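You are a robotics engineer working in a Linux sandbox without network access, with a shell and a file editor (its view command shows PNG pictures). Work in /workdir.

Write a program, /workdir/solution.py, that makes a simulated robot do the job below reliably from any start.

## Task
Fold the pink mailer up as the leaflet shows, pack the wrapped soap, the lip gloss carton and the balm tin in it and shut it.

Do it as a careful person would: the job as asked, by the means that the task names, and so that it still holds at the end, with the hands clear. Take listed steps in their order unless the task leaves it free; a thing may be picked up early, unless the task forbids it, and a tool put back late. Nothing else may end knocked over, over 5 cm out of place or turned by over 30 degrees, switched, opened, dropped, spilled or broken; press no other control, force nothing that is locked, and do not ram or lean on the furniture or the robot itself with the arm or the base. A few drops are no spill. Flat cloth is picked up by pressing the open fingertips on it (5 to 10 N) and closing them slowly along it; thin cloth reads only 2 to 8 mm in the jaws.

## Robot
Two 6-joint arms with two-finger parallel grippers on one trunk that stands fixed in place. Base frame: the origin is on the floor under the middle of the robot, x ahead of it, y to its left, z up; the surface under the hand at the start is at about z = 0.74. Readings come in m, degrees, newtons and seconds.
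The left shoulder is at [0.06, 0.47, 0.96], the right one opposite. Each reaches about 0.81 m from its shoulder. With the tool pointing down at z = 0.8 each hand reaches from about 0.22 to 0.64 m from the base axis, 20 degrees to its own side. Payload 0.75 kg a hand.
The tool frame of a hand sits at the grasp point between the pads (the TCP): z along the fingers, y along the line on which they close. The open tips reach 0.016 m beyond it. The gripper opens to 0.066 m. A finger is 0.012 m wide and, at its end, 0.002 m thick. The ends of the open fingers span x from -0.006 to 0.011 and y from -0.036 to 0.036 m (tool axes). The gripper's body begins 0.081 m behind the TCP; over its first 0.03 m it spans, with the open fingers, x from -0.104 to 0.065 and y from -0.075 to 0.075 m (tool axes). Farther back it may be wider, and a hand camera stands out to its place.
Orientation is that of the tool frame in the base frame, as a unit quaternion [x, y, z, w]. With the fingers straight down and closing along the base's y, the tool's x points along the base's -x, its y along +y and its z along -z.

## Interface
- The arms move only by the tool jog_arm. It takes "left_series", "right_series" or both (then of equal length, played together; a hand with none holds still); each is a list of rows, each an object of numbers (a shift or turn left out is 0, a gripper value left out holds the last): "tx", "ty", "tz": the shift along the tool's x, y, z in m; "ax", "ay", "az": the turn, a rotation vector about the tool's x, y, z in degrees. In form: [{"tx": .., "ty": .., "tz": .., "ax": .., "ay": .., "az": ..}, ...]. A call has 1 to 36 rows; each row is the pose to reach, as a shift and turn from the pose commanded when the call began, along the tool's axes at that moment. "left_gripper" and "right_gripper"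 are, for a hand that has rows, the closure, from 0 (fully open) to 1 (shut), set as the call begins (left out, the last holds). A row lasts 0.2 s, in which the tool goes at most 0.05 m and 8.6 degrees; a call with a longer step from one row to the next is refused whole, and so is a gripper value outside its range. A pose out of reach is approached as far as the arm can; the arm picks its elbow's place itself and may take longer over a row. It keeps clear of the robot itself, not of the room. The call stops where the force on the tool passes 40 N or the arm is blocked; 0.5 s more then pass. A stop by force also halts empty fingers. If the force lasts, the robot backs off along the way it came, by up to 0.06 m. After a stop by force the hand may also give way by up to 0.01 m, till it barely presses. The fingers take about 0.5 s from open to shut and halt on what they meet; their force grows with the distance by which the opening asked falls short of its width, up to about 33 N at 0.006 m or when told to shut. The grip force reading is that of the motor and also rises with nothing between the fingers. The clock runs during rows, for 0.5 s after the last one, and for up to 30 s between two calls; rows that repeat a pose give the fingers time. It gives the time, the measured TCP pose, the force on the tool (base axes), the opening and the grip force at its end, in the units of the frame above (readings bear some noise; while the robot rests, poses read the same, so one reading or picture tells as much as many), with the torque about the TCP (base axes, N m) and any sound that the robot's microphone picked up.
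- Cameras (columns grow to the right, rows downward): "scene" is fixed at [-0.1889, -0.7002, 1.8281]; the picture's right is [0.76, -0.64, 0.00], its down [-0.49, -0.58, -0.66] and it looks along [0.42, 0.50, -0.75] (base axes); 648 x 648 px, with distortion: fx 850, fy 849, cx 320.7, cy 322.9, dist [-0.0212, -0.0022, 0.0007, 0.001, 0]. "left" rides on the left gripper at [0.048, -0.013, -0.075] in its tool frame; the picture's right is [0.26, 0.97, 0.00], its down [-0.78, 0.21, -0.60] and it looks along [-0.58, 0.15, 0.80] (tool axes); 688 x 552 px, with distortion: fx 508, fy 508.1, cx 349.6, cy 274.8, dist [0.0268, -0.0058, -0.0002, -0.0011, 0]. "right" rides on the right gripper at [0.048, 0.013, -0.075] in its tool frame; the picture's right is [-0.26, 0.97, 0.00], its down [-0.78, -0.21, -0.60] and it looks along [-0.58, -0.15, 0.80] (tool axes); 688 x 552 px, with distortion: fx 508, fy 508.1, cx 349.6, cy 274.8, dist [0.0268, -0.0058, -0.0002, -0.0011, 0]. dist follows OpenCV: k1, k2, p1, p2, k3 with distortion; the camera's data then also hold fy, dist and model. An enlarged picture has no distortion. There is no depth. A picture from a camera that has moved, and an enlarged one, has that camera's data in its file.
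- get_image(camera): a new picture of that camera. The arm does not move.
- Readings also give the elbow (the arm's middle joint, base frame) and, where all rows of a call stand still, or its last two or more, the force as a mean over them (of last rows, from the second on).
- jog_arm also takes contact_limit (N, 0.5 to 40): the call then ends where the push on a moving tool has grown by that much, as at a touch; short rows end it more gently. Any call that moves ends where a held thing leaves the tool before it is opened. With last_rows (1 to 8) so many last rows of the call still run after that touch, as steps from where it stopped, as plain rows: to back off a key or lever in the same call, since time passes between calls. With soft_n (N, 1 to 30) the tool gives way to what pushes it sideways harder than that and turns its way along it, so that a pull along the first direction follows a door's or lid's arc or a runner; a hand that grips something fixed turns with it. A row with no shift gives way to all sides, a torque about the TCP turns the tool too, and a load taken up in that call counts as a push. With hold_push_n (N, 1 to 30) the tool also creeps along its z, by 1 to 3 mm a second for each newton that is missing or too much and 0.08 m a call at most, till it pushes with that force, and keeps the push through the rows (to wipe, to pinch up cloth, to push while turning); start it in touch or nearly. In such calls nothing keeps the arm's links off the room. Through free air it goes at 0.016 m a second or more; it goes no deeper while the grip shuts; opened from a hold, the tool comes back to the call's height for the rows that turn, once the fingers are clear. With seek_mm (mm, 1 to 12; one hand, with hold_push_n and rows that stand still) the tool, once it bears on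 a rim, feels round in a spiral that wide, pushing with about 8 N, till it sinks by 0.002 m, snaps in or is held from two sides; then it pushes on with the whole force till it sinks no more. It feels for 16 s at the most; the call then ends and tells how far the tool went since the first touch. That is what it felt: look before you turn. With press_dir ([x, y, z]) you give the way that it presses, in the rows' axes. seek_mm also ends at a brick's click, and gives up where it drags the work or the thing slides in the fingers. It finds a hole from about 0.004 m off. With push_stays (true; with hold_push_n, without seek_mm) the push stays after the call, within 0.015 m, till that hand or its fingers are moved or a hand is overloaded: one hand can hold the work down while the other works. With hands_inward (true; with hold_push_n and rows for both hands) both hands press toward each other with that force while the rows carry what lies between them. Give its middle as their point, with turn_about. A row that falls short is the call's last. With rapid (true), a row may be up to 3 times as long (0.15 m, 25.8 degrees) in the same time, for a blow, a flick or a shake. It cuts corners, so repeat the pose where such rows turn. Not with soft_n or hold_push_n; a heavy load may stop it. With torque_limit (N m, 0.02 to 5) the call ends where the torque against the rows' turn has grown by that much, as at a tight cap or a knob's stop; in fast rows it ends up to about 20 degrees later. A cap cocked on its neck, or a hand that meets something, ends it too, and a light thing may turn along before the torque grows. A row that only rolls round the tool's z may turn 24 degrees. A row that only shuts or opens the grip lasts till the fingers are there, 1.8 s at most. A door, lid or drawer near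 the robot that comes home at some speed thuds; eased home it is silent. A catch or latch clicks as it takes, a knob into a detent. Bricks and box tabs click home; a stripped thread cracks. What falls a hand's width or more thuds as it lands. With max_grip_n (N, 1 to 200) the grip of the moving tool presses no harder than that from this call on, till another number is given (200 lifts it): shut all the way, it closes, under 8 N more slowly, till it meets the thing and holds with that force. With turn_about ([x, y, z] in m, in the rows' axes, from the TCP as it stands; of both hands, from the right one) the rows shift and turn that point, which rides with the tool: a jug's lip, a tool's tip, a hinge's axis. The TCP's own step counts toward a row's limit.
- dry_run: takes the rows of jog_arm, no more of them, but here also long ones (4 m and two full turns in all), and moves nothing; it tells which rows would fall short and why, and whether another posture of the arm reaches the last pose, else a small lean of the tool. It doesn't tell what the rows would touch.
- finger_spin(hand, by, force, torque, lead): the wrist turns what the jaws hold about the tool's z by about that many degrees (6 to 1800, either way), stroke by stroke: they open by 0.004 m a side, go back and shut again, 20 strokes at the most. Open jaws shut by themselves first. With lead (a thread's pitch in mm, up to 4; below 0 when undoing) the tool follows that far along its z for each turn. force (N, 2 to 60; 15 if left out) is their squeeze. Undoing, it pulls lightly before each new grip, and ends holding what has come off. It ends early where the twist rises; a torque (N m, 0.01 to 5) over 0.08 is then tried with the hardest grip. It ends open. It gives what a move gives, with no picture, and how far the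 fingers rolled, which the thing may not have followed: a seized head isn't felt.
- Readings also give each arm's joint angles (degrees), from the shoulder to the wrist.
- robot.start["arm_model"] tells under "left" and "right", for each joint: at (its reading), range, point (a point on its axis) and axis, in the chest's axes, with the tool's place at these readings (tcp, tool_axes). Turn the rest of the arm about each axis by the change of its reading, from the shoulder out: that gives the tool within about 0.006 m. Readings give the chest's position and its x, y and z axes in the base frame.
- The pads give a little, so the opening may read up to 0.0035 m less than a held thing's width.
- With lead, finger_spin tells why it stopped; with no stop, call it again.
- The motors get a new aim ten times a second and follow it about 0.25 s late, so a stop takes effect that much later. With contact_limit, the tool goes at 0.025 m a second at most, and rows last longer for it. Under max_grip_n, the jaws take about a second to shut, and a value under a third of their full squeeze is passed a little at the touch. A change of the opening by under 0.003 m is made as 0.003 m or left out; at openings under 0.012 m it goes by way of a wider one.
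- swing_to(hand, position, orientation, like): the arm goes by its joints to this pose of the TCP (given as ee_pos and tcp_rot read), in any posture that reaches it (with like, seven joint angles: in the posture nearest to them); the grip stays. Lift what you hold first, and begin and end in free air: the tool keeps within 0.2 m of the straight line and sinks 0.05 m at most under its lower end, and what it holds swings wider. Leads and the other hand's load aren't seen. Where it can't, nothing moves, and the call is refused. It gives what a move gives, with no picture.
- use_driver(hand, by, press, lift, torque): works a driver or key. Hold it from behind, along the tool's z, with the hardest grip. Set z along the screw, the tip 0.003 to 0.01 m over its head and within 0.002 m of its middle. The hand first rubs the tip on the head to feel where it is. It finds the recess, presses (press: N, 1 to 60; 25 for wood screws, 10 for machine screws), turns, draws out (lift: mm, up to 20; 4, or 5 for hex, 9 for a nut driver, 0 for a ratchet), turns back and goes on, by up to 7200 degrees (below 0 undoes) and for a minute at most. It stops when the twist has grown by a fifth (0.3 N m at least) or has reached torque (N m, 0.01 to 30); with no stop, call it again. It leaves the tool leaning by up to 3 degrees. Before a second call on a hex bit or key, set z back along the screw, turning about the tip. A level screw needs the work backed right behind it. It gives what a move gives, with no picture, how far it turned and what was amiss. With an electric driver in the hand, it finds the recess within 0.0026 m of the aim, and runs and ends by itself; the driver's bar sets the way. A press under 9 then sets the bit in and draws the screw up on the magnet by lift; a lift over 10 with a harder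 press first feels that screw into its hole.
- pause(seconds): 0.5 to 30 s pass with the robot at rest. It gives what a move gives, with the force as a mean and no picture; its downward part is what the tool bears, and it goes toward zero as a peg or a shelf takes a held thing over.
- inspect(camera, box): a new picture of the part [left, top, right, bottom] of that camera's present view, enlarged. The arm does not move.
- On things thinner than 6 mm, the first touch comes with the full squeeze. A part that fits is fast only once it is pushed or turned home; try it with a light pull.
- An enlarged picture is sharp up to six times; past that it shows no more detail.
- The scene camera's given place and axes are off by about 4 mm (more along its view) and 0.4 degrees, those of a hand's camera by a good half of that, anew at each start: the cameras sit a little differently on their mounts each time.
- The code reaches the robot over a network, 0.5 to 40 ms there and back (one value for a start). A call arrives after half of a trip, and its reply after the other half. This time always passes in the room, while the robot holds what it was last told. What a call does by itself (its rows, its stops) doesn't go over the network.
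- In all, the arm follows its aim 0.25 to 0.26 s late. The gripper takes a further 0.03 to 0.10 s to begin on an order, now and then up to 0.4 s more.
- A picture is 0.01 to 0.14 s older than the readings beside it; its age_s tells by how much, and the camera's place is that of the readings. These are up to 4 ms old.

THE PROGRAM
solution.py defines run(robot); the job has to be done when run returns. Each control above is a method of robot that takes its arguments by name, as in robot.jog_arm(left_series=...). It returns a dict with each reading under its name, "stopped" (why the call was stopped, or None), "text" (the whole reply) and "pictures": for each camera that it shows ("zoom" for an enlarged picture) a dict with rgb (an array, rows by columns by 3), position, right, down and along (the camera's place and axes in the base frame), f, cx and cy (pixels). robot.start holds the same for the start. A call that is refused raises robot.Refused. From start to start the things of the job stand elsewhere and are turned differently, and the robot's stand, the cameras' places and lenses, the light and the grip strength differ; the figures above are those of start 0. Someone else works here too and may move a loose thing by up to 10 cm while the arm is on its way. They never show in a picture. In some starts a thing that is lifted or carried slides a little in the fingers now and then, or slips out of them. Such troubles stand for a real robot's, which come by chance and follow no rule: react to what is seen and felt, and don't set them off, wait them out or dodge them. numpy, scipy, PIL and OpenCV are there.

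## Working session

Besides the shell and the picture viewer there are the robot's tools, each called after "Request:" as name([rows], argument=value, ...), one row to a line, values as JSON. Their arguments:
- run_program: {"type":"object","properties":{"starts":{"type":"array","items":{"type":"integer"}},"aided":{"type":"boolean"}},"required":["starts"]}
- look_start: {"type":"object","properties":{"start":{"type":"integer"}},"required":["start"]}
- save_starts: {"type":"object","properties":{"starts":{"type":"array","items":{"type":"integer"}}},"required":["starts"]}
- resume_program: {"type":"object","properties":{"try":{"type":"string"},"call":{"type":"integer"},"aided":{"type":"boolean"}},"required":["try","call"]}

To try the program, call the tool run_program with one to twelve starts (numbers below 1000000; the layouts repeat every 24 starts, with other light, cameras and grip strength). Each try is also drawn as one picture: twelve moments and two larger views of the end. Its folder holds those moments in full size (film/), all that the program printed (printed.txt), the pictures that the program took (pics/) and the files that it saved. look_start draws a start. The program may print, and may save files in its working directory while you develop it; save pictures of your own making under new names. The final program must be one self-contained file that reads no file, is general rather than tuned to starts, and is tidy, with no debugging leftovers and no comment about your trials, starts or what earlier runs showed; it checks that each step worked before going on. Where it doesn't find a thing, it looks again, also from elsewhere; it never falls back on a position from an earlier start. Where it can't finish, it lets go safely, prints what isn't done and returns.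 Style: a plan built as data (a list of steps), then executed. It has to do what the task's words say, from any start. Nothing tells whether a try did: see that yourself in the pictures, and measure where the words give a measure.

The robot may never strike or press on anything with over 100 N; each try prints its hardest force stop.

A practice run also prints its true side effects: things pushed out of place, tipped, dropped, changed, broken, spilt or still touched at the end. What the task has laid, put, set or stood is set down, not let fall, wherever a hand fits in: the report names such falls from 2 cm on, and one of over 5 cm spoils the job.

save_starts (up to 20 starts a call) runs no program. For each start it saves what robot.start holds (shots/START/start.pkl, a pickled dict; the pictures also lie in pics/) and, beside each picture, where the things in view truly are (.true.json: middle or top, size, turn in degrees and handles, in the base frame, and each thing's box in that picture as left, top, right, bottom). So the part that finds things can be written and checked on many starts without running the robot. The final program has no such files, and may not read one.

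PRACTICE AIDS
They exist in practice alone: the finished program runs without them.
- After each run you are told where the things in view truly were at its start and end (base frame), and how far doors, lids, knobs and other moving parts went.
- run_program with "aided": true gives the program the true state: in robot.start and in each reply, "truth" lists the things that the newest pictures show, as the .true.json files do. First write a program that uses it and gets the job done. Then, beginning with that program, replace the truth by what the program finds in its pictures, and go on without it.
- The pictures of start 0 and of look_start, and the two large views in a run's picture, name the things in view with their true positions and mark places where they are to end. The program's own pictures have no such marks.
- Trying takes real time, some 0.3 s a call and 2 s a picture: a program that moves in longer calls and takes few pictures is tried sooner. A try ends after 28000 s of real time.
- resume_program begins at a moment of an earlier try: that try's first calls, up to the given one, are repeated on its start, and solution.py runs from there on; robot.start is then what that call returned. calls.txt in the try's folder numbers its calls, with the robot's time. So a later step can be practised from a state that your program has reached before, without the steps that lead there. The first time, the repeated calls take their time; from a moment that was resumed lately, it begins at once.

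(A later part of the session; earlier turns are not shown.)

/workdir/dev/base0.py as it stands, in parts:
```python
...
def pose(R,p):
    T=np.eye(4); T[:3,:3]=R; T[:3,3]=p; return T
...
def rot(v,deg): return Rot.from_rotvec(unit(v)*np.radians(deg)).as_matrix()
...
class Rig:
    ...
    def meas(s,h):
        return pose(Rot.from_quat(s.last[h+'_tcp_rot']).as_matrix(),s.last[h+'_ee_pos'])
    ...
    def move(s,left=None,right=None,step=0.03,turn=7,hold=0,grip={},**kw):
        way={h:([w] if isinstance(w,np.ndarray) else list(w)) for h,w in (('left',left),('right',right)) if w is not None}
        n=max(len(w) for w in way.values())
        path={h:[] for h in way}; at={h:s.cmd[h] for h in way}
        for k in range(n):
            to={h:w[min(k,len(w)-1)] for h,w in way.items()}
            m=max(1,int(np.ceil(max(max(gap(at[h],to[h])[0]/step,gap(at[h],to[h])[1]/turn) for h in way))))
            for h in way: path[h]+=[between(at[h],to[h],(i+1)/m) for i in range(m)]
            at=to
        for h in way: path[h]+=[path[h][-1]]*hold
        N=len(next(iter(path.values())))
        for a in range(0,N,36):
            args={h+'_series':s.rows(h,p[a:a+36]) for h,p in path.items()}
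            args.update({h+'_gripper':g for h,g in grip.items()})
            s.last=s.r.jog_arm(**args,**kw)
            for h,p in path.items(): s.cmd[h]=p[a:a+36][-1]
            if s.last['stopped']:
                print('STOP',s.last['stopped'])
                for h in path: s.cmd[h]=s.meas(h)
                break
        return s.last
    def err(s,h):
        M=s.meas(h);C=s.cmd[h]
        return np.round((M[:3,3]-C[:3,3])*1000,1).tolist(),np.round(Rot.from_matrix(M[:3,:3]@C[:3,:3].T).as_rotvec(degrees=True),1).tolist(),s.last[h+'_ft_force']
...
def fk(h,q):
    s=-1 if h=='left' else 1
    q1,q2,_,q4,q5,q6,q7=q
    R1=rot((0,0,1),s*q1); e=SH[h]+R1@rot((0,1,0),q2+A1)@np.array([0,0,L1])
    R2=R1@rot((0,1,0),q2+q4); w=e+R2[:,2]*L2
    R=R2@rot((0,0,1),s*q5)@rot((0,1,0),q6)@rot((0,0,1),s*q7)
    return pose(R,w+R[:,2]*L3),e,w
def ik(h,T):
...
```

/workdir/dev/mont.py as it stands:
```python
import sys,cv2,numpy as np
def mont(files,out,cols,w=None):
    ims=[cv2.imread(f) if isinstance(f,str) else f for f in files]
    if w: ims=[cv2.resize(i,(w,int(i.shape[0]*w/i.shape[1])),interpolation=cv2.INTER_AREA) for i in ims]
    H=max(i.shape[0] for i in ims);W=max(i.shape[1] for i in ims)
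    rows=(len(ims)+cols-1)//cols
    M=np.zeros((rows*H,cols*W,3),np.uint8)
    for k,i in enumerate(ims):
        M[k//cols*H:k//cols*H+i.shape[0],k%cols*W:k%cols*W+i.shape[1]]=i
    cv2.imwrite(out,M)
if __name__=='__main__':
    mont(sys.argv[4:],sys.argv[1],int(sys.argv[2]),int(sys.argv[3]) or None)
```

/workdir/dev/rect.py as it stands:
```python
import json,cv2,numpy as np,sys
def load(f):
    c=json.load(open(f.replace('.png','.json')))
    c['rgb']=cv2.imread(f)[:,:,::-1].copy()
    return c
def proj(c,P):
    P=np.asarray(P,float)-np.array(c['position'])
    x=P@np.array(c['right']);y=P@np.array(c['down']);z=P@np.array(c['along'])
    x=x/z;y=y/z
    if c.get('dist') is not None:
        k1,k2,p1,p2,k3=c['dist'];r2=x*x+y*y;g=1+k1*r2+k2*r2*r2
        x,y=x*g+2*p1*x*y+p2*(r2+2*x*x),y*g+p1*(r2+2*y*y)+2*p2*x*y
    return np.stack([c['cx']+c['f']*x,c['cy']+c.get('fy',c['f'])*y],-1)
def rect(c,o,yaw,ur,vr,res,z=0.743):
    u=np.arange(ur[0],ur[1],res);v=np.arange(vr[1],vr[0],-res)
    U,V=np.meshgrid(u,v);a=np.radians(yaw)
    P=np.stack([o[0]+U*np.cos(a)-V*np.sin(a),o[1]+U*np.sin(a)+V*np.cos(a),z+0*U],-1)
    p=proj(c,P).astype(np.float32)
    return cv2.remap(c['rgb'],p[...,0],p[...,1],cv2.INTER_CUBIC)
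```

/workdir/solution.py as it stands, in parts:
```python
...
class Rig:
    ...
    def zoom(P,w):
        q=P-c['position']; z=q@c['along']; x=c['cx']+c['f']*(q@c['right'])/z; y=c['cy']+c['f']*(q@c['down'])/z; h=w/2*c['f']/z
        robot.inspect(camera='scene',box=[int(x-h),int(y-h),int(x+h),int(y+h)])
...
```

```bash
cd /workdir; ls runs/007_start4 runs/007_start4/pics | tr '\n' ' '; python3 - <<'E'
import sys,glob,pickle; sys.path.insert(0,'dev')
from rect import *
from mont import mont
Ts=pickle.load(open(glob.glob('runs/007_start4/**/poses.pkl',recursive=True)[0],'rb'))
fs=sorted(glob.glob('runs/007_start4/pics/*zoom.png'))
ims=[]
for k,T in enumerate(Ts):
    c=load(fs[2*k]); c2=load(fs[2*k+1])
    a=np.arange(-0.13,0.13,0.0005); z=np.arange(-0.24,0.04,0.0005)
    A,Z=np.meshgrid(a,z)
    ax=1 if k<2 else 0
    P=T[:3,3]+A[...,None]*T[:3,ax]+Z[...,None]*T[:3,2]
    p=proj(c,P).astype(np.float32); im=cv2.remap(c['rgb'],p[...,0],p[...,1],cv2.INTER_CUBIC)
    p=proj(c2,P).astype(np.float32); i2=cv2.remap(c2['rgb'],p[...,0],p[...,1],cv2.INTER_CUBIC)
    m=cv2.erode((i2.sum(2)>0).astype(np.uint8),np.ones((7,7)))>0; im[m]=i2[m]
    im=((im[:,:,::-1]/255.)**0.55*255).astype(np.uint8).copy()
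    for u in range(-120,130,20):
        x=int((u/1000+0.13)/0.0005); im[::4,x]=(255,255,0); cv2.putText(im,str(u),(x-14,555),0,0.4,(0,0,255))
    for v in range(-220,40,20):
        y=int((v/1000+0.24)/0.0005); im[y,::4]=(255,255,0); cv2.putText(im,str(v),(2,y+4),0,0.4,(0,0,255))
    ims.append(im)
mont(ims,'out/m.png',3)
mont(sorted(glob.glob('runs/007_start4/pics/*left.png'))[1:3],'out/m2.png',2,560)
E
```

```text
runs/007_start4: calls.txt film film.png pics poses.pkl printed.txt solution.py  runs/007_start4/pics: 000_left.json 000_left.png 000_right.json 000_right.png 000_scene.json 000_scene.png 005_zoom.json 005_zoom.png 006_zoom.json 006_zoom.png 007_left.json 007_left.png 009_zoom.json 009_zoom.png 010_zoom.json 010_zoom.png 011_left.json 011_left.png 014_zoom.json 014_zoom.png 015_zoom.json 015_zoom.png 016_left.json 016_left.png 
```

View /workdir/out/m.png

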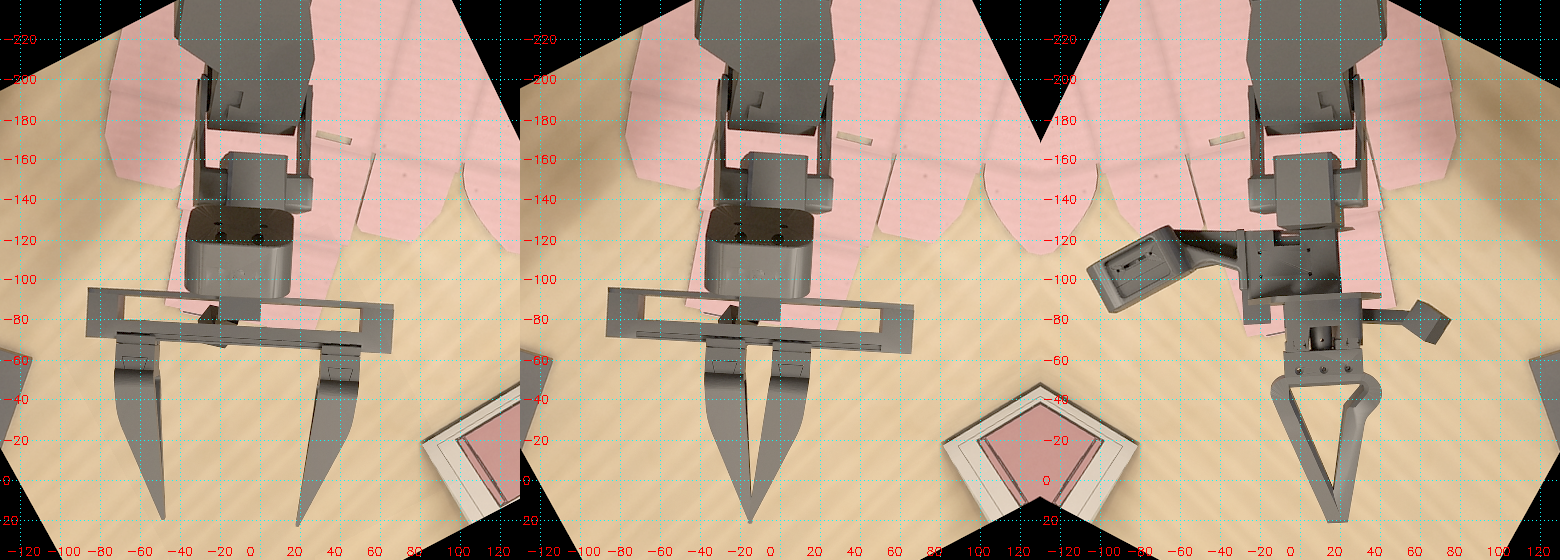

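View /workdir/out/m2.png

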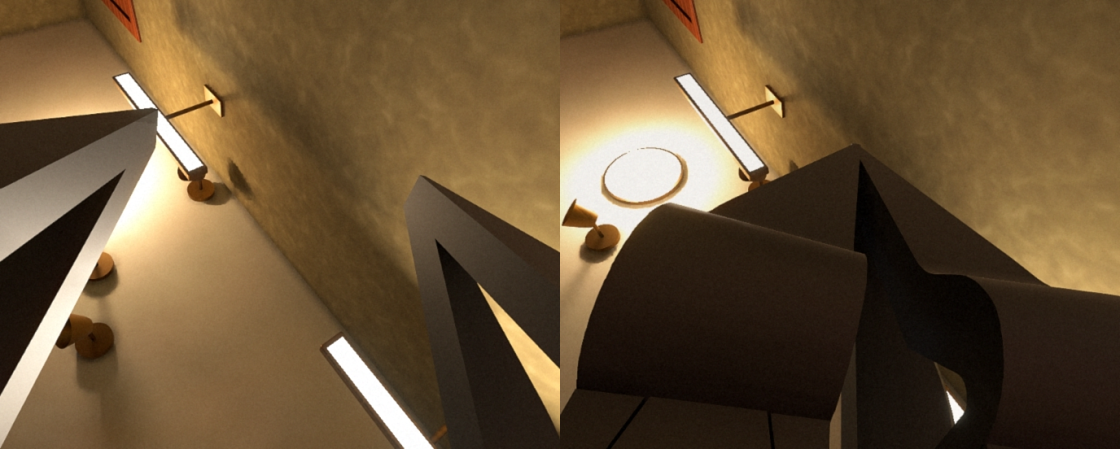

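```bash
cd /workdir; cat >> dev/base0.py <<'E'
def ori(head,tilt,roll=0):
    return rot((0,0,1),head)@rot((0,1,0),180-tilt)@rot((0,0,1),roll)
def at(R,p,tip=(0.0025,0,0.016)):
    return pose(R,np.asarray(p,float)-R@np.asarray(tip,float))
def jpath(g,h,T):
    q0=ik(h,g.cmd[h]); q=ik(h,T); n=int(max(abs(q-q0))/4)+1
    return [fk(h,q0+(q-q0)*(i+1)/n)[0] for i in range(n)]
def jm(g,left=None,right=None,**kw):
    return g.move(**{h:jpath(g,h,T) for h,T in (('left',left),('right',right)) if T is not None},step=0.045,turn=8,**kw)
TR={}
def short(n): return ''.join(w[0] if w not in('wing','lid') else w[:2] for w in n.replace('pink mailer ','').split())
def truth(r):
    for t in r.get('truth',[]): TR[t['name']]=t
    return {t['name']:t for t in r.get('truth',[])}
def show(tag,r):
    t=truth(r); m=t.get('pink mailer')
    print(tag,(m['centre'],m['yaw'],m['tilt']) if m else None,' '.join(f"{short(n)}={v['now']:.0f}" for n,v in sorted(t.items()) if 'now' in v and abs(v['now'])>0.9))
def boxframe():
    m=TR['pink mailer']; return pose(rot((0,0,1),m['yaw']),[m['centre'][0],m['centre'][1],0.74])
def zoomat(robot,P,w):
    c=robot.start['pictures']['scene'] if 'scene' in robot.start['pictures'] else pickle.load(open('/workdir/dev/cam.pkl','rb'))
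    q=np.asarray(P)-c['position']; z=q@c['along']; x=c['cx']+c['f']*(q@c['right'])/z; y=c['cy']+c['f']*(q@c['down'])/z; h=w/2*c['f']/z
    return robot.inspect(camera='scene',box=[int(max(0,x-h)),int(max(0,y-h)),int(min(647,x+h)),int(min(647,y+h))])
E
cat dev/base0.py - > solution.py <<'E'
def run(robot):
    g=Rig(robot); truth(robot.start); B=boxframe()
    Rr=ori(180,35,0); Rl=ori(0,45,90); tip=(0.0025,0.034,0.016)
    if (Rl@tip)[2]>(Rl@np.array([0.0025,-0.034,0.016]))[2]: tip=(0.0025,-0.034,0.016)
    L=lambda u,z: B@at(Rl,(u,0,z),tip)
    print(ik('left',L(-0.26,0.0)),ik('right',B@at(Rr,(0.05,0,0.0))),tip)
    jm(g,left=L(-0.25,0.08),right=B@at(Rr,(0.05,0,0.08)),grip={'right':1})
    r=g.move(left=L(-0.25,0.02),right=B@at(Rr,(0.05,0,0.02)),step=0.01); print(g.err('left'),g.err('right'))
    for z in (0.01,0.005,0,-0.005,-0.01):
        r=g.move(left=L(-0.25,z),right=B@at(Rr,(0.05,0,z)),step=0.005); print(z,g.err('left'),g.err('right'))
    P=(B@np.array([-0.17,0,0.02,1]))[:3]
    show('down',zoomat(robot,P,0.3)); robot.get_image(camera='left')
    for u in (-0.23,-0.22,-0.21,-0.2):
        r=g.move(left=L(u,-0.006),step=0.005); print(u,g.err('left')); show('',r)
    show('in',zoomat(robot,P,0.3)); robot.get_image(camera='left')
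    for u,z in ((-0.19,0.01),(-0.18,0.03),(-0.14,0.05),(-0.10,0.06)):
        r=g.move(left=L(u,z),step=0.005); print(u,g.err('left')); show('',zoomat(robot,P,0.3))
    r=g.move(left=L(-0.2,0.1),step=0.01); show('back',zoomat(robot,P,0.3))
    r=robot.pause(seconds=5); show('later',r)
E
```

```text
(no output)
```

Request:
run_program(starts=[6], aided=true)

```text
start 6: the program ran to its end; ended at 37 s after 27 calls; force stops 1, the hardest at 41 N; side effects: gift is still touched; picture: runs/008_start6/film.png
truly, at the start (base frame, m): pink mailer middle [0.371, 0.141, 0.741], turned -87.0 degrees; wrapped soap middle [0.431, -0.163, 0.755], turned 86.0 degrees; pink mailer inside top [0.375, 0.142, 0.743], turned -87.0 degrees; lip gloss carton middle [0.515, -0.168, 0.755], turned 86.0 degrees; balm tin middle [0.595, -0.174, 0.754], turned 86.0 degrees; pink mailer front wall middle [0.281, 0.137, 0.741], turned to 0.0 degrees (shut 90.0, open 0.0); pink mailer right front ear middle [0.288, 0.021, 0.741], turned to -0.0 degrees (shut 90.0, open 0.0); pink mailer right outer wall middle [0.378, 0.017, 0.741], turned to -0.0 degrees (shut 90.0, open 0.0); pink mailer back wall middle [0.462, 0.146, 0.741], turned to -0.0 degrees (shut 90.0, open 0.0); pink mailer right wall top middle [0.38, -0.018, 0.741], turned to 0.0 degrees (shut 90.0, open 0.0); pink mailer left front ear middle [0.276, 0.253, 0.741], turned to -0.0 degrees (shut 90.0, open 0.0); pink mailer left outer wall middle [0.364, 0.266, 0.741], turned to -0.0 degrees (shut 90.0, open 0.0); pink mailer right back ear middle [0.466, 0.03, 0.741], turned to 0.0 degrees (shut 90.0, open 0.0); pink mailer right inner wall middle [0.382, -0.052, 0.741], turned to 0.0 degrees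 (shut 90.0, open 0.0); project board middle [0.515, -0.168, 0.743], turned 86.0 degrees; pink mailer left wall top middle [0.363, 0.301, 0.741], turned to 0.0 degrees (shut 90.0, open 0.0)
truly, at the end (base frame, m): pink mailer middle [0.374, 0.116, 0.741], turned -86.0 degrees; wrapped soap middle [0.433, -0.178, 0.755], turned 90.0 degrees; pink mailer inside top [0.378, 0.116, 0.743], turned -86.0 degrees; lip gloss carton middle [0.517, -0.178, 0.755], turned 90.0 degrees; balm tin middle [0.597, -0.178, 0.754], turned 90.0 degrees; pink mailer front wall middle [0.284, 0.109, 0.742], turned to 0.0 degrees (shut 90.0, open 0.0); pink mailer back wall middle [0.465, 0.123, 0.741], turned to -0.0 degrees (shut 90.0, open 0.0); pink mailer right outer wall middle [0.384, -0.008, 0.742], turned to 0.1 degrees (shut 90.0, open 0.0); pink mailer right front ear middle [0.294, -0.007, 0.742], turned to 0.0 degrees (shut 90.0, open 0.0); pink mailer right back ear middle [0.472, 0.007, 0.742], turned to 0.0 degrees (shut 90.0, open 0.0); pink mailer left inner wall middle [0.359, 0.31, 0.742], turned to 0.0 degrees (shut 90.0, open 0.0); pink mailer right wall top middle [0.387, -0.043, 0.742], turned to 0.0 degrees (shut 90.0, open 0.0); pink mailer left wall top middle [0.362, 0.276, 0.742], turned to 0.0 degrees (shut 90.0, open 0.0); pink mailer left outer wall middle [0.365, 0.241, 0.742], turned to 0.0 degrees (shut 90.0, open 0.0); pink mailer left front ear middle [0.277, 0.225, 0.742], turned to 0.0 degrees (shut 90.0, open 0.0); pink mailer left back ear middle [0.454, 0.239, 0.742], turned to 0.0 degrees (shut 90.0, open 0.0)
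truly, parts that move: pink mailer front wall turns from 90 (shut) to 0 (open) degrees: 0 at the start, 0 to 0 on the way, 0 at the end; pink mailer right front ear turns from 90 (shut) to 0 (open) degrees: -0 at the start, -0 to -0 on the way, 0 at the end; pink mailer right outer wall turns from 90 (shut) to 0 (open) degrees: -0 at the start, -0 to 0.1 on the way, 0.1 at the end; pink mailer back wall turns from 90 (shut) to 0 (open) degrees: -0 at the start, -0 to -0 on the way, -0 at the end; pink mailer right wall top turns from 90 (shut) to 0 (open) degrees: 0 at the start, 0 to 0 on the way, 0 at the end; pink mailer left front ear turns from 90 (shut) to 0 (open) degrees: -0 at the start, -0 to -0 on the way, 0 at the end; pink mailer left outer wall turns from 90 (shut) to 0 (open) degrees: -0 at the start, -0 to -0 on the way, 0 at the end; pink mailer right back ear turns from 90 (shut) to 0 (open) degrees: 0 at the start, 0 to 0 on the way, 0 at the end
[-11.5360471   27.54220401   0.         132.46902019  64.04699718
  51.05071177 115.76473967] [ 53.94683089  57.60037881   0.          62.91806028  37.00469511
  36.89948036 -64.68573995] (0.0025, -0.034, 0.016)
([2.7, -3.3, 6.2], [-0.9, -0.5, -0.1], [2.4, 1.7, 6.1]) ([2.7, 0.4, 7.6], [0.1, -0.7, -0.1], [2.8, 3.3, 4.7])
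0.01 ([0.8, -3.8, 4.7], [-1.0, -0.3, -0.0], [-1.6, 0.2, 5.4]) ([1.3, -1.5, 2.4], [-0.4, -0.2, -0.2], [-9.1, -12.6, 4.4])
0.005 ([-0.4, -4.3, 4.5], [-1.1, -0.0, -0.0], [-4.4, 0.9, 5.8]) ([1.1, -1.2, 4.7], [-0.3, -0.3, -0.1], [-10.3, -14.7, 7.3])
0 ([-1.0, -4.6, 3.9], [-1.1, 0.0, 0.1], [-7.6, 1.2, 5.4]) ([2.5, 1.2, 9.5], [0.2, -0.5, -0.1], [-10.4, -14.5, 10.6])
-0.005 ([-0.4, -4.7, 4.0], [-1.0, -0.1, 0.1], [-5.7, 0.6, 5.9]) ([3.5, 2.8, 14.1], [0.6, -0.7, -0.2], [-9.0, -13.9, 11.7])
-0.01 ([-1.0, -4.5, 6.9], [-1.0, -0.1, 0.0], [-10.0, 2.2, 16.7]) ([4.5, 4.3, 19.0], [1.2, -0.9, -0.2], [-6.2, -8.2, 12.3])
down ([0.374, 0.147, 0.741], -87.0, 0) 
STOP stopped in row 5 (left hand): the force on the tool passed its limit at 41 N (the readings are from after the stop); the commanded pose is now the measured one
-0.23 ([0.0, 0.0, 0.0], [0.0, 0.0, 0.0], [-2.6, -4.5, 0.2])
 ([0.375, 0.148, 0.741], -87.0, 0) 
-0.22 ([3.8, 5.7, 3.4], [-0.1, -0.6, 0.9], [-0.1, 1.8, 3.5])
 ([0.375, 0.142, 0.742], -87.0, 0) 
-0.21 ([4.2, 4.9, 3.3], [-0.2, -0.8, 0.8], [1.0, 3.2, 5.8])
 ([0.376, 0.131, 0.742], -86.0, 0) 
-0.2 ([4.2, 5.3, 3.3], [-0.2, -0.9, 0.7], [-0.6, 4.3, 7.2])
 ([0.375, 0.122, 0.741], -86.0, 0) 
in ([0.375, 0.122, 0.742], -86.0, 0) 
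-0.19 ([0.3, 4.3, -6.6], [0.1, 0.6, 0.6], [7.8, 0.1, -10.4])
 ([0.374, 0.116, 0.742], -86.0, 0) 
-0.18 ([1.3, 4.8, -7.2], [0.3, 0.6, 0.7], [8.4, -0.5, -9.4])
 ([0.374, 0.116, 0.741], -86.0, 0) 
-0.14 ([-3.9, 5.0, -8.4], [0.4, 1.3, 0.4], [-0.2, 2.1, -6.7])
 ([0.374, 0.116, 0.741], -86.0, 0) 
-0.1 ([-3.4, 7.1, -10.0], [0.8, 1.4, 0.3], [0.3, 2.0, -7.8])
 ([0.374, 0.116, 0.741], -86.0, 0) 
back ([0.374, 0.116, 0.741], -86.0, 0) 
later ([0.374, 0.116, 0.741], -86.0, 0)
```

```bash
cd /workdir; python3 dev/mont.py out/m.png 2 640 $(ls runs/008_start6/pics/*zoom.png | head -2) $(ls runs/008_start6/pics/*left.png | tail -2); head -c 1500 runs/008_start6/calls.txt
```

```text
1 7.8 s jog_arm
2 9.6 s jog_arm
3 11.3 s jog_arm
4 12.4 s jog_arm
5 13.3 s jog_arm
6 14.3 s jog_arm
7 15.2 s jog_arm
8 16.1 s jog_arm
9 16.1 s inspect
10 16.1 s get_image
11 17.6 s jog_arm
12 19.0 s jog_arm
13 19.9 s jog_arm
14 21.0 s jog_arm
15 21.0 s inspect
16 21.0 s get_image
17 22.4 s jog_arm
18 22.4 s inspect
19 23.9 s jog_arm
20 23.9 s inspect
21 26.3 s jog_arm
22 26.3 s inspect
23 28.6 s jog_arm
24 28.6 s inspect
25 31.3 s jog_arm
26 31.4 s inspect
27 36.9 s pause
```

View /workdir/out/m.png

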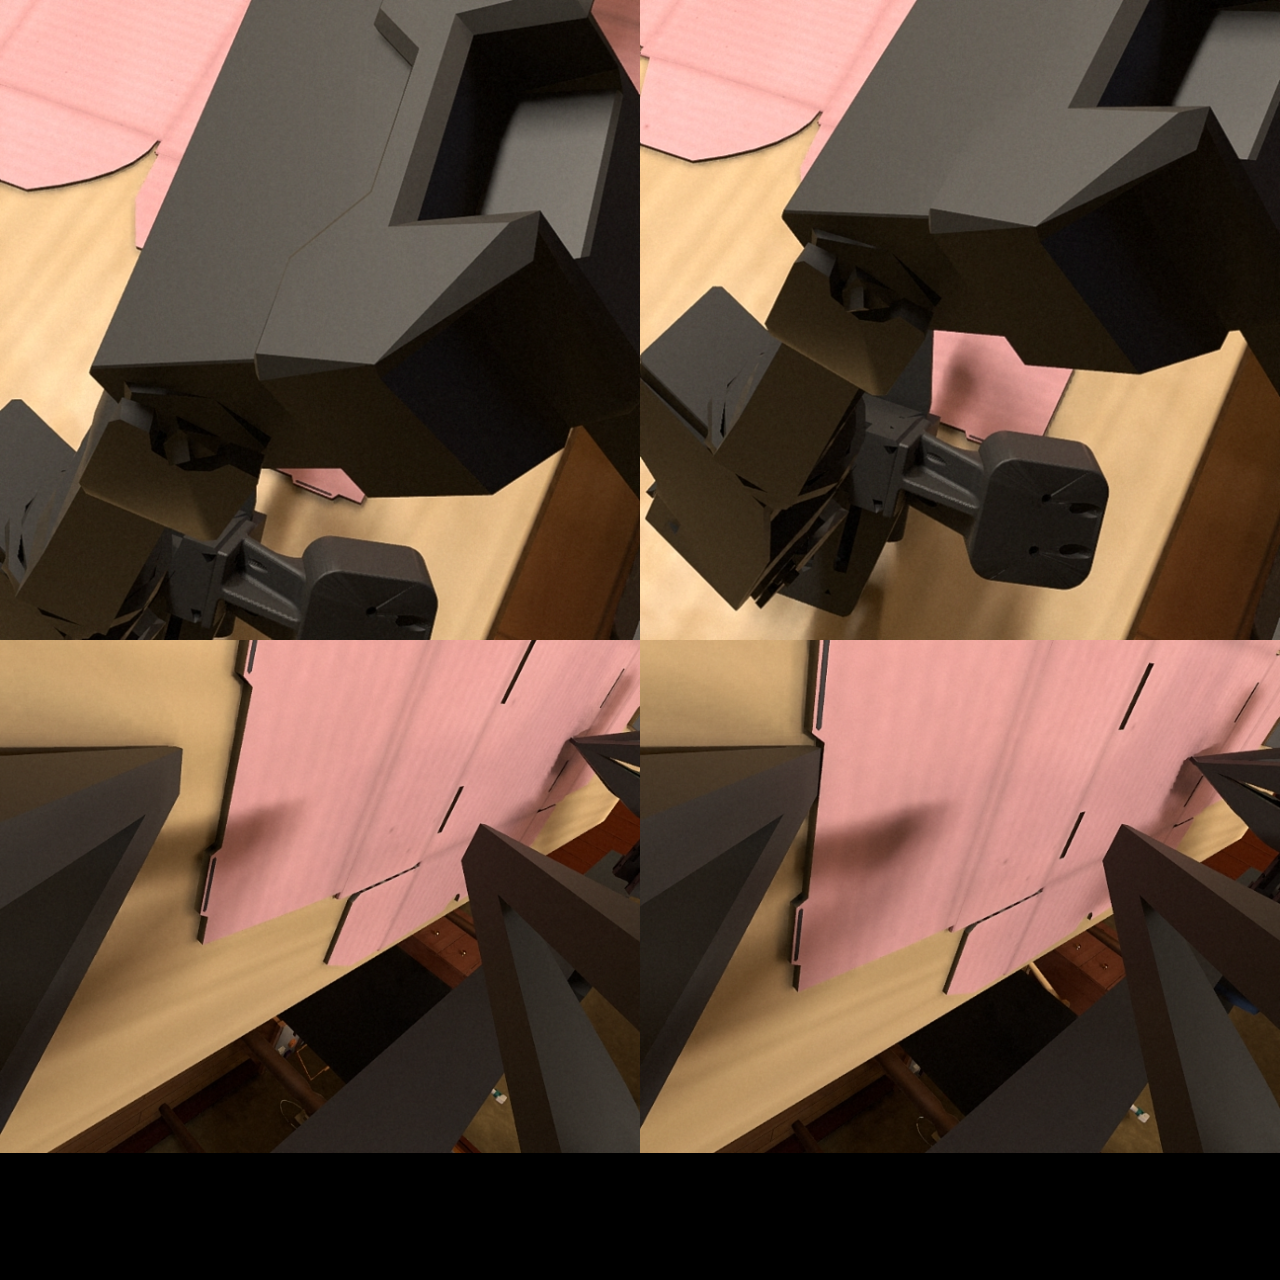

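```bash
cd /workdir; python3 - <<'E'
s=open('dev/base0.py').read()
s=s.replace("""            for h,p in path.items(): s.cmd[h]=p[a:a+36][-1]
""","""            for h,p in path.items(): s.cmd[h]=p[a:a+36][-1]
            s.log.append(dict({k:v for k,v in s.last.items() if k not in('pictures','text')},cmd=dict(s.cmd),path={h:p[a:a+36] for h,p in path.items()})); pickle.dump(s.log,open('log.pkl','wb'))
""")
open('dev/base0.py','w').write(s)
E
cat dev/base0.py - > solution.py <<'E'
def run(robot):
    g=Rig(robot); truth(robot.start); B=boxframe()
    Rr=ori(170,30,0); tip=(0.0025,-0.034,0.016)
    jm(g,left=B@at(ori(0,30,90),(-0.25,0,0.08),tip),right=B@at(Rr,(0.06,0,0.08)),grip={'right':1})
    g.move(right=B@at(Rr,(0.06,0,0.0)),step=0.01)
    g.move(right=B@at(Rr,(0.06,0,-0.025)),step=0.005); print(g.err('right'))
    show('held',robot.get_image(camera='left'))
    for tilt in (15,30,45,55):
        Rl=ori(0,tilt,90)
        truth(robot.get_image(camera='left')); B=boxframe()
        L=lambda u,z: B@at(Rl,(u,0,z),tip)
        jm(g,left=L(-0.235,0.04))
        g.move(left=L(-0.235,0.005),step=0.01)
        for z in np.arange(0.002,-0.02,-0.002):
            z0=g.meas('left')[2,3]; g.move(left=L(-0.235,z),step=0.005)
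            if z0-g.meas('left')[2,3]<0.0008: break
        z+=0.003
        print('tilt',tilt,'z',round(z,4),g.err('left')); robot.get_image(camera='left')
        r=g.move(left=L(-0.212,z),step=0.003); print(g.err('left'),g.err('right')); show(' in',robot.get_image(camera='left'))
        r=g.move(left=L(-0.212,z+0.02),step=0.003); print(g.err('left')); show(' up',robot.get_image(camera='left'))
        t=truth(r).get('pink mailer left inner wall',{}).get('now',0)+truth(r).get('pink mailer left outer wall',{}).get('now',0)
        if t>2: break
        g.move(left=L(-0.235,0.04))
    for u,z in ((-0.2,0.03),(-0.18,0.04),(-0.14,0.05),(-0.10,0.06)):
        r=g.move(left=L(u,z),step=0.005); show('',r)
    robot.get_image(camera='left')
    r=g.move(left=L(-0.22,0.1),step=0.01); show('back',robot.get_image(camera='left'))
    r=robot.pause(seconds=5); show('later',r)
E
```

```text
(no output)
```

Request:
run_program(starts=[9], aided=true)

```text
start 9: the program ran to its end; ended at 78 s after 72 calls; force stops 3, the hardest at 57 N; side effects: none; picture: runs/009_start9/film.png
truly, at the start (base frame, m): pink mailer middle [0.357, 0.155, 0.741], turned -78.0 degrees; wrapped soap middle [0.314, -0.269, 0.755], turned 53.0 degrees; pink mailer inside top [0.361, 0.156, 0.743], turned -78.0 degrees; lip gloss carton middle [0.381, -0.32, 0.755], turned 53.0 degrees; balm tin middle [0.445, -0.369, 0.754], turned 53.0 degrees; project board middle [0.381, -0.32, 0.743], turned 53.0 degrees; pink mailer right front ear middle [0.294, 0.023, 0.741], turned to -0.0 degrees (shut 90.0, open 0.0); pink mailer front wall middle [0.269, 0.136, 0.741], turned to 0.0 degrees (shut 90.0, open 0.0); pink mailer right outer wall middle [0.384, 0.033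, 0.741], turned to -0.0 degrees (shut 90.0, open 0.0); pink mailer right wall top middle [0.391, -0.001, 0.741], turned to 0.0 degrees (shut 90.0, open 0.0); pink mailer right inner wall middle [0.398, -0.034, 0.741], turned to 0.0 degrees (shut 90.0, open 0.0); pink mailer right back ear middle [0.469, 0.061, 0.741], turned to 0.0 degrees (shut 90.0, open 0.0); pink mailer back wall middle [0.446, 0.174, 0.741], turned to -0.0 degrees (shut 90.0, open 0.0); pink mailer left front ear middle [0.245, 0.25, 0.741], turned to -0.0 degrees (shut 90.0, open 0.0); pink mailer left outer wall middle [0.331, 0.277, 0.741], turned to -0.0 degrees (shut 90.0, open 0.0); pink mailer left wall top middle [0.323, 0.312, 0.741], turned to 0.0 degrees (shut 90.0, open 0.0)
truly, at the end (base frame, m): pink mailer middle [0.366, 0.151, 0.742], turned -76.0 degrees; wrapped soap middle [0.314, -0.269, 0.755], turned 53.0 degrees; pink mailer inside top [0.37, 0.152, 0.743], turned -76.0 degrees; lip gloss carton middle [0.381, -0.32, 0.755], turned 53.0 degrees; balm tin middle [0.445, -0.369, 0.754], turned 53.0 degrees; pink mailer right outer wall middle [0.396, 0.029, 0.742], turned to -0.0 degrees (shut 90.0, open 0.0); pink mailer right wall top middle [0.404, -0.004, 0.742], turned to 0.0 degrees (shut 90.0, open 0.0); pink mailer right back ear middle [0.481, 0.059, 0.742], turned to 0.0 degrees (shut 90.0, open 0.0); pink mailer back wall middle [0.454, 0.172, 0.742], turned to -0.0 degrees (shut 90.0, open 0.0); pink mailer right front ear middle [0.307, 0.017, 0.742], turned to 0.0 degrees (shut 90.0, open 0.0); pink mailer front wall middle [0.279, 0.129, 0.742], turned to 0.0 degrees (shut 90.0, open 0.0); pink mailer right inner wall middle [0.412, -0.038, 0.742], turned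 to 0.0 degrees (shut 90.0, open 0.0); pink mailer left inner wall middle [0.32, 0.339, 0.742], turned to 0.0 degrees (shut 90.0, open 0.0); pink mailer left wall top middle [0.328, 0.306, 0.742], turned to 0.0 degrees (shut 90.0, open 0.0); pink mailer left outer wall middle [0.337, 0.272, 0.742], turned to 0.0 degrees (shut 90.0, open 0.0); pink mailer right lid wing middle [0.566, 0.091, 0.742], turned to 0.0 degrees (shut 90.0, open 0.0)
truly, parts that move: pink mailer right front ear turns from 90 (shut) to 0 (open) degrees: -0 at the start, -0 to -0 on the way, 0 at the end; pink mailer front wall turns from 90 (shut) to 0 (open) degrees: 0 at the start, 0 to 0 on the way, 0 at the end; pink mailer right outer wall turns from 90 (shut) to 0 (open) degrees: -0 at the start, -0 to -0 on the way, -0 at the end; pink mailer right wall top turns from 90 (shut) to 0 (open) degrees: 0 at the start, 0 to 0 on the way, 0 at the end; pink mailer right inner wall turns from 90 (shut) to 0 (open) degrees: 0 at the start, 0 to 0 on the way, 0 at the end; pink mailer right back ear turns from 90 (shut) to 0 (open) degrees: 0 at the start, 0 to 0 on the way, 0 at the end; pink mailer back wall turns from 90 (shut) to 0 (open) degrees: -0 at the start, -0 to -0 on the way, -0 at the end; pink mailer left front ear turns from 90 (shut) to 0 (open) degrees: -0 at the start, -0 to -0 on the way, 0 at the end
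([7.1, 8.3, 33.0], [2.2, -1.1, -0.3], [-10.2, -16.6, 22.3])
held ([0.362, 0.166, 0.741], -78.0, 0) 
tilt 15 z -0.003 ([1.1, -4.4, 5.9], [-1.5, -0.3, 0.3], [-5.2, 5.7, 19.2])
STOP stopped in row 7 (left hand): the force on the tool passed its limit at 42 N (the readings are from after the stop); the commanded pose is now the measured one
([0.0, 0.0, 0.0], [0.0, 0.0, 0.0], [-2.2, -1.1, 3.0]) ([7.6, 9.5, 34.3], [2.3, -1.0, -0.3], [-9.8, -14.0, 2.4])
 in ([0.363, 0.166, 0.741], -78.0, 0) 
([-6.1, 3.9, -8.3], [0.2, 1.3, 0.2], [-2.0, 1.3, -10.4])
 up ([0.363, 0.164, 0.742], -78.0, 0) 
tilt 30 z -0.005 ([2.9, -0.1, 6.1], [-0.2, -0.8, 0.3], [-6.0, 5.4, 22.1])
STOP stopped in row 5 (left hand): the force on the tool passed its limit at 57 N (the readings are from after the stop); the commanded pose is now the measured one
([0.0, 0.0, 0.0], [0.0, 0.0, 0.0], [-3.5, 0.2, 5.5]) ([7.8, 9.8, 35.2], [2.4, -0.9, -0.3], [-9.7, -13.1, 1.9])
 in ([0.363, 0.164, 0.742], -78.0, 0) 
([-6.3, 4.4, -6.4], [0.2, 1.4, 0.5], [-3.1, 1.3, -10.2])
 up ([0.363, 0.164, 0.742], -78.0, 0) 
tilt 45 z -0.005 ([-1.5, 0.8, 5.5], [-0.3, 0.1, 0.1], [-7.8, 4.2, 19.1])
STOP stopped in row 6 (left hand): the force on the tool passed its limit at 40 N (the readings are from after the stop); the commanded pose is now the measured one
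([0.0, 0.0, 0.0], [0.0, 0.0, 0.0], [-1.4, -2.7, 0.1]) ([8.1, 10.0, 35.7], [2.4, -0.9, -0.3], [-9.7, -12.0, 1.1])
 in ([0.363, 0.164, 0.742], -78.0, 0) 
([-1.5, 0.7, -4.4], [-0.3, 0.7, 0.4], [8.5, 3.3, -10.3])
 up ([0.363, 0.164, 0.742], -78.0, 0) 
tilt 55 z -0.005 ([-1.6, -0.1, 4.9], [-0.3, 0.1, -0.0], [-10.2, 1.7, 21.4])
([1.3, 1.2, 2.6], [-0.4, -0.2, 0.1], [0.0, 1.3, 5.8]) ([8.7, 10.8, 37.0], [2.5, -1.0, -0.2], [-3.0, -4.2, 1.0])
 in ([0.366, 0.152, 0.742], -76.0, 0) 
([-0.6, 1.0, -4.4], [-0.1, 0.9, -0.1], [6.8, 0.6, -13.3])
 up ([0.366, 0.151, 0.742], -76.0, 0) 
 ([0.366, 0.151, 0.742], -76.0, 0) 
 ([0.366, 0.151, 0.742], -76.0, 0) 
 ([0.366, 0.151, 0.742], -76.0, 0) 
 ([0.366, 0.151, 0.742], -76.0, 0) 
back ([0.366, 0.151, 0.742], -76.0, 0) 
later ([0.366, 0.151, 0.742], -76.0, 0)
```

```bash
cd /workdir; cat dev/base0.py - > /tmp/t.py <<'E'
np.set_printoptions(suppress=True,linewidth=200,precision=2)
L=pickle.load(open('runs/009_start9/log.pkl','rb'))
pq=None
for i,l in enumerate(L[:34]):
    h='left'
    qc=ik(h,l['cmd'][h]); M=pose(Rot.from_quat(l[h+'_tcp_rot']).as_matrix(),l[h+'_ee_pos']); qm=np.array(l[h+'_joint angles'])
    d=qc-pq if pq is not None else qc*0; pq=qc
    k=[0,1,3,4,5,6]
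    print(i,'dq',d[k],'e',(qm-qc)[k],'z',round(M[2,3],4),l[h+'_ft_force'],'S' if l['stopped'] else '', 'R',l['right_ee_pos'][2],l['right_ft_force'][2])
E
python3 /tmp/t.py
```

```text
0 dq [ 0. -0.  0.  0.  0.  0.] e [ 0.19  1.26 -0.38  1.12  0.89 -1.43] z 0.8563 [11.8, -0.9, -6.1]  R 0.8453 2.8
1 dq [-2.75 -1.26  3.88  2.06 -2.45  3.96] e [ 0.05  1.52 -0.37  1.55  0.94 -2.19] z 0.8483 [10.1, -0.1, -5.1]  R 0.8365 2.5
2 dq [0. 0. 0. 0. 0. 0.] e [ 0.05  1.42 -0.27  1.55  0.84 -1.99] z 0.848 [10.4, -0.5, -5.2]  R 0.7636 7.6
3 dq [0. 0. 0. 0. 0. 0.] e [ 0.05  1.42 -0.27  1.55  0.84 -1.99] z 0.8482 [9.4, 0.3, -6.1]  R 0.7631 22.3
4 dq [ 13.42   9.18  -3.92 -18.21 -12.9   25.54] e [-0.48 -0.36  0.65  3.56  0.34 -3.63] z 0.8057 [-9.1, 3.2, 5.0]  R 0.7631 21.6
5 dq [  0.     7.65   0.57   9.66  -6.83 -10.68] e [-0.08 -0.71 -0.01  2.61  0.77 -2.45] z 0.7736 [-0.7, 2.0, 6.3]  R 0.7631 22.2
6 dq [ 0.    0.68  0.    1.08 -0.53 -1.17] e [-0.08 -0.59 -0.02  2.52  0.8  -2.39] z 0.7703 [-1.9, 1.4, 6.9]  R 0.7629 21.6
7 dq [ 0.    0.46 -0.    0.75 -0.35 -0.81] e [-0.08 -0.65 -0.01  2.57  0.85 -2.28] z 0.7683 [-1.4, 1.9, 7.3]  R 0.7629 21.2
8 dq [ 0.    0.46 -0.01  0.77 -0.34 -0.83] e [-0.08 -0.71 -0.01  2.4   0.89 -2.15] z 0.7666 [-1.2, 1.5, 7.3]  R 0.7629 21.6
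9 dq [ 0.    0.46 -0.01  0.79 -0.34 -0.85] e [-0.08 -0.67  0.    2.61  0.93 -2.3 ] z 0.7644 [-1.8, 2.4, 6.0]  R 0.7629 22.9
10 dq [ 0.    0.46 -0.01  0.82 -0.33 -0.87] e [-0.08 -1.03  0.02  2.29  1.15 -1.63] z 0.7642 [-5.2, 5.7, 19.2]  R 0.7628 21.4
11 dq [ 4.61  0.26 -2.11 -2.55  0.21  7.27] e [-3.19 -1.19  1.43  2.54  0.54 -4.31] z 0.7642 [-2.2, -1.1, 3.0] S R 0.7644 2.4
12 dq [-0.   -4.35 -0.07 -6.55  3.52  7.07] e [-0.69  1.35  0.69  1.59 -0.48 -2.18] z 0.773 [-2.0, 1.3, -10.4]  R 0.7647 1.0
13 dq [-4.61 -6.09  1.64 -4.77  4.98  0.85] e [-0.48  1.24  0.35  1.96 -1.16 -3.13] z 0.7981 [8.9, -3.9, -9.4]  R 0.7648 1.4
14 dq [-11.99   0.93   3.63  28.66   6.31 -37.31] e [ 0.21 -0.09 -0.27 -0.1  -0.37 -0.12] z 0.8114 [4.8, -0.7, -0.3]  R 0.7649 1.4
15 dq [ -0.     8.41   0.19  11.76  -3.83 -14.05] e [ 0.01 -0.8  -0.27 -0.06  0.16 -0.26] z 0.7801 [2.9, 1.0, 5.7]  R 0.765 1.9
16 dq [ 0.    0.74 -0.03  1.1  -0.24 -1.29] e [ 0.01 -0.84 -0.13 -0.06  0.2  -0.18] z 0.777 [1.8, -0.6, 5.6]  R 0.765 0.4
17 dq [ 0.    0.5  -0.03  0.74 -0.15 -0.86] e [ 0.01 -0.64 -0.11  0.2   0.15 -0.42] z 0.7745 [2.1, 0.7, 6.2]  R 0.765 1.5
18 dq [ 0.    0.5  -0.03  0.74 -0.15 -0.86] e [ 0.01 -0.74 -0.08  0.06  0.2  -0.15] z 0.7726 [-0.9, 1.2, 6.4]  R 0.765 0.6
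19 dq [ 0.    0.5  -0.03  0.74 -0.14 -0.87] e [ 0.01 -0.84 -0.04  0.02  0.14 -0.08] z 0.771 [0.0, 1.8, 5.7]  R 0.765 0.9
20 dq [ 0.    0.5  -0.04  0.75 -0.13 -0.87] e [ 0.01 -0.94 -0.01 -0.13  0.17  0.09] z 0.7693 [-2.1, 3.3, 10.8]  R 0.765 0.7
21 dq [ 0.    0.5  -0.04  0.75 -0.13 -0.87] e [-0.19 -1.34  0.13 -0.38  0.3   0.66] z 0.769 [-6.0, 5.4, 22.1]  R 0.765 -0.1
22 dq [ 5.35 -0.31 -1.14  2.03 -1.11  3.57] e [-4.54 -1.32  1.27 -1.41  0.41 -1.92] z 0.769 [-3.5, 0.2, 5.5] S R 0.7653 1.9
23 dq [ 0.   -4.83  0.19 -7.65  1.38  8.84] e [-0.84  1.    0.68  0.14 -0.08 -0.55] z 0.7795 [-3.1, 1.3, -10.2]  R 0.7656 0.4
24 dq [ -5.35  -6.51   0.95 -10.97   4.49   7.26] e [-0.29  1.11 -0.27 -0.1  -0.17 -0.02] z 0.8061 [10.1, -2.2, -9.9]  R 0.7656 0.8
25 dq [-12.28   6.02   1.29  12.88  13.23 -23.97] e [-0.21 -0.71 -0.37 -0.77  0.01  0.46] z 0.8179 [3.0, -0.8, 5.0]  R 0.7658 0.2
26 dq [  0.     8.92  -0.65   7.36  -2.23 -10.84] e [-0.41 -0.84  0.28 -0.83  0.43  0.6 ] z 0.7838 [-4.5, -0.5, 6.9]  R 0.7658 1.0
27 dq [ 0.    0.77 -0.11  0.63 -0.13 -0.91] e [-0.41 -0.71  0.29 -0.76  0.47  0.51] z 0.7804 [-6.0, -1.4, 7.7]  R 0.7659 0.6
28 dq [ 0.    0.52 -0.07  0.42 -0.08 -0.6 ] e [-0.41 -0.73  0.36 -0.78  0.45  0.51] z 0.7785 [-6.7, -1.5, 8.8]  R 0.7659 1.0
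29 dq [ 0.    0.52 -0.08  0.42 -0.08 -0.6 ] e [-0.41 -0.64  0.44 -0.79  0.43  0.41] z 0.7762 [-6.4, -1.9, 7.5]  R 0.7659 1.4
30 dq [ 0.    0.52 -0.08  0.41 -0.08 -0.6 ] e [-0.41 -0.56  0.32 -0.61  0.41  0.4 ] z 0.7743 [-5.7, -1.4, 8.5]  R 0.7659 1.2
31 dq [ 0.    0.52 -0.08  0.41 -0.07 -0.59] e [-0.51 -0.78  0.3  -0.82  0.48  0.6 ] z 0.7732 [-8.1, 1.1, 13.8]  R 0.7659 1.3
32 dq [ 0.    0.52 -0.09  0.41 -0.07 -0.59] e [-0.51 -1.19  0.39 -1.13  0.55  1.19] z 0.7729 [-7.8, 4.2, 19.1]  R 0.7659 -0.3
33 dq [ 5.71 -0.73 -0.08  4.73 -0.83  1.28] e [-4.92 -0.56  0.47 -3.26  0.98 -0.39] z 0.7732 [-1.4, -2.7, 0.1] S R 0.7658 1.1
```

```bash
cd /workdir; cat > dev/vis0.py <<'E'
from scipy import ndimage
from scipy.optimize import least_squares
HALF=np.array([(0,-111),(6,-113),(9.5,-117),(11,-122),(90.6,-122),(90.6,-120.4),(120,-118.4),(145,-104.8),(145,-66.4),(141.4,-62.4),(141.4,-60.5),(156.4,-60.5),(156.4,-56.4),(224.4,-53.2),(224.4,-42),(227.5,-40),(227.5,-22),(224.4,-20),(224.4,20),(227.5,22),(227.5,40),(224.4,42),(224.4,53.2),(156.4,56.4),(156.4,60.5),(141.4,60.5),(141.4,62.4),(145,66.4),(145,104.4),(120,118.2),(90.6,120.2),(90.6,122.6),(82,122.6),(82,125),(91,126.6),(100,131),(108.4,137),(116.4,144.6),(124.4,154.4),(130.4,162.6),(136,173),(136,211.6),(82,230),(82,237.2),(77.4,237.2),(77.4,273),(75.4,281.6),(70.4,288.8),(63.6,293),(57,294),(0,294)])/1000
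OUTLINE=np.vstack([HALF[:-1],(HALF*(-1,1))[:0:-1]])
SLOTS=[np.array([(u-0.0023,v-0.0123),(u-0.0023,v+0.0123),(u+0.0023,v+0.0123),(u+0.0023,v-0.0123)]) for u in(-0.0869,0.0869) for v in(-0.031,0.031)]
def campose(c): return pose(Rot.from_matrix(np.column_stack([c['right'],c['down'],c['along']])).as_matrix(),c['position'])
def pix(c,Q):
    z=np.maximum(Q[...,2],1e-3); x=Q[...,0]/z; y=Q[...,1]/z
    if c.get('dist') is not None:
        k1,k2,p1,p2,k3=c['dist']; r2=np.minimum(x*x+y*y,2); g=1+k1*r2+k2*r2*r2
        x,y=x*g+2*p1*x*y+p2*(r2+2*x*x),y*g+p1*(r2+2*y*y)+2*p2*x*y
    return np.stack([c['cx']+c['f']*x,c['cy']+c.get('fy',c['f'])*y],-1)
def app(T,P): return np.asarray(P)@T[:3,:3].T+T[:3,3]
def twist(x): return pose(Rot.from_rotvec(x[3:]).as_matrix(),x[:3])
def samples(poly,step):
    P=[];D=[]
    for a,b in zip(poly,np.roll(poly,-1,0)):
        l=np.linalg.norm(b-a)
        if l<0.004: continue
        n=max(1,int(l/step))
        for s in (np.arange(n)+0.5)/n: P.append(a+(b-a)*s); D.append((b-a)/l)
    return np.array(P),np.array(D)
def pinkness(rgb):
    f=cv2.GaussianBlur(rgb.astype(np.float32),(0,0),0.8)+8
    R,G,B=f[...,0],f[...,1],f[...,2]
    return np.log(B/G)+0.9*np.log(R/G),f.max(2)
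def loadpic(f):
    c=json.load(open(f.replace('.png','.json'))); c['rgb']=cv2.imread(f)[:,:,::-1].copy()
    for k in('position','right','down','along'): c[k]=np.array(c[k])
    return c
E
cat dev/base0.py dev/vis0.py - > /tmp/t.py <<'E'
import sys; sys.path.insert(0,'dev')
from mont import mont
ims=[]
for s,cam in [(0,'left'),(7,'left'),(13,'left'),(18,'left'),(21,'left'),(6,'left'),(7,'scene'),(6,'scene'),(13,'scene'),(18,'scene'),(21,'scene'),(10,'scene')]:
    c=loadpic(f'shots/{s}/pics/000_{cam}.png')
    p,v=pinkness(c['rgb'])
    a=cv2.applyColorMap(np.clip((p+0.5)*255,0,255).astype(np.uint8),cv2.COLORMAP_JET)
    ims.append(np.hstack([cv2.resize(c['rgb'][:,:,::-1],(260,220),interpolation=cv2.INTER_AREA),cv2.resize(a,(260,220),interpolation=cv2.INTER_AREA)]))
mont(ims,'out/m.png',3)
E
python3 /tmp/t.py
```

```text
(no output)
```

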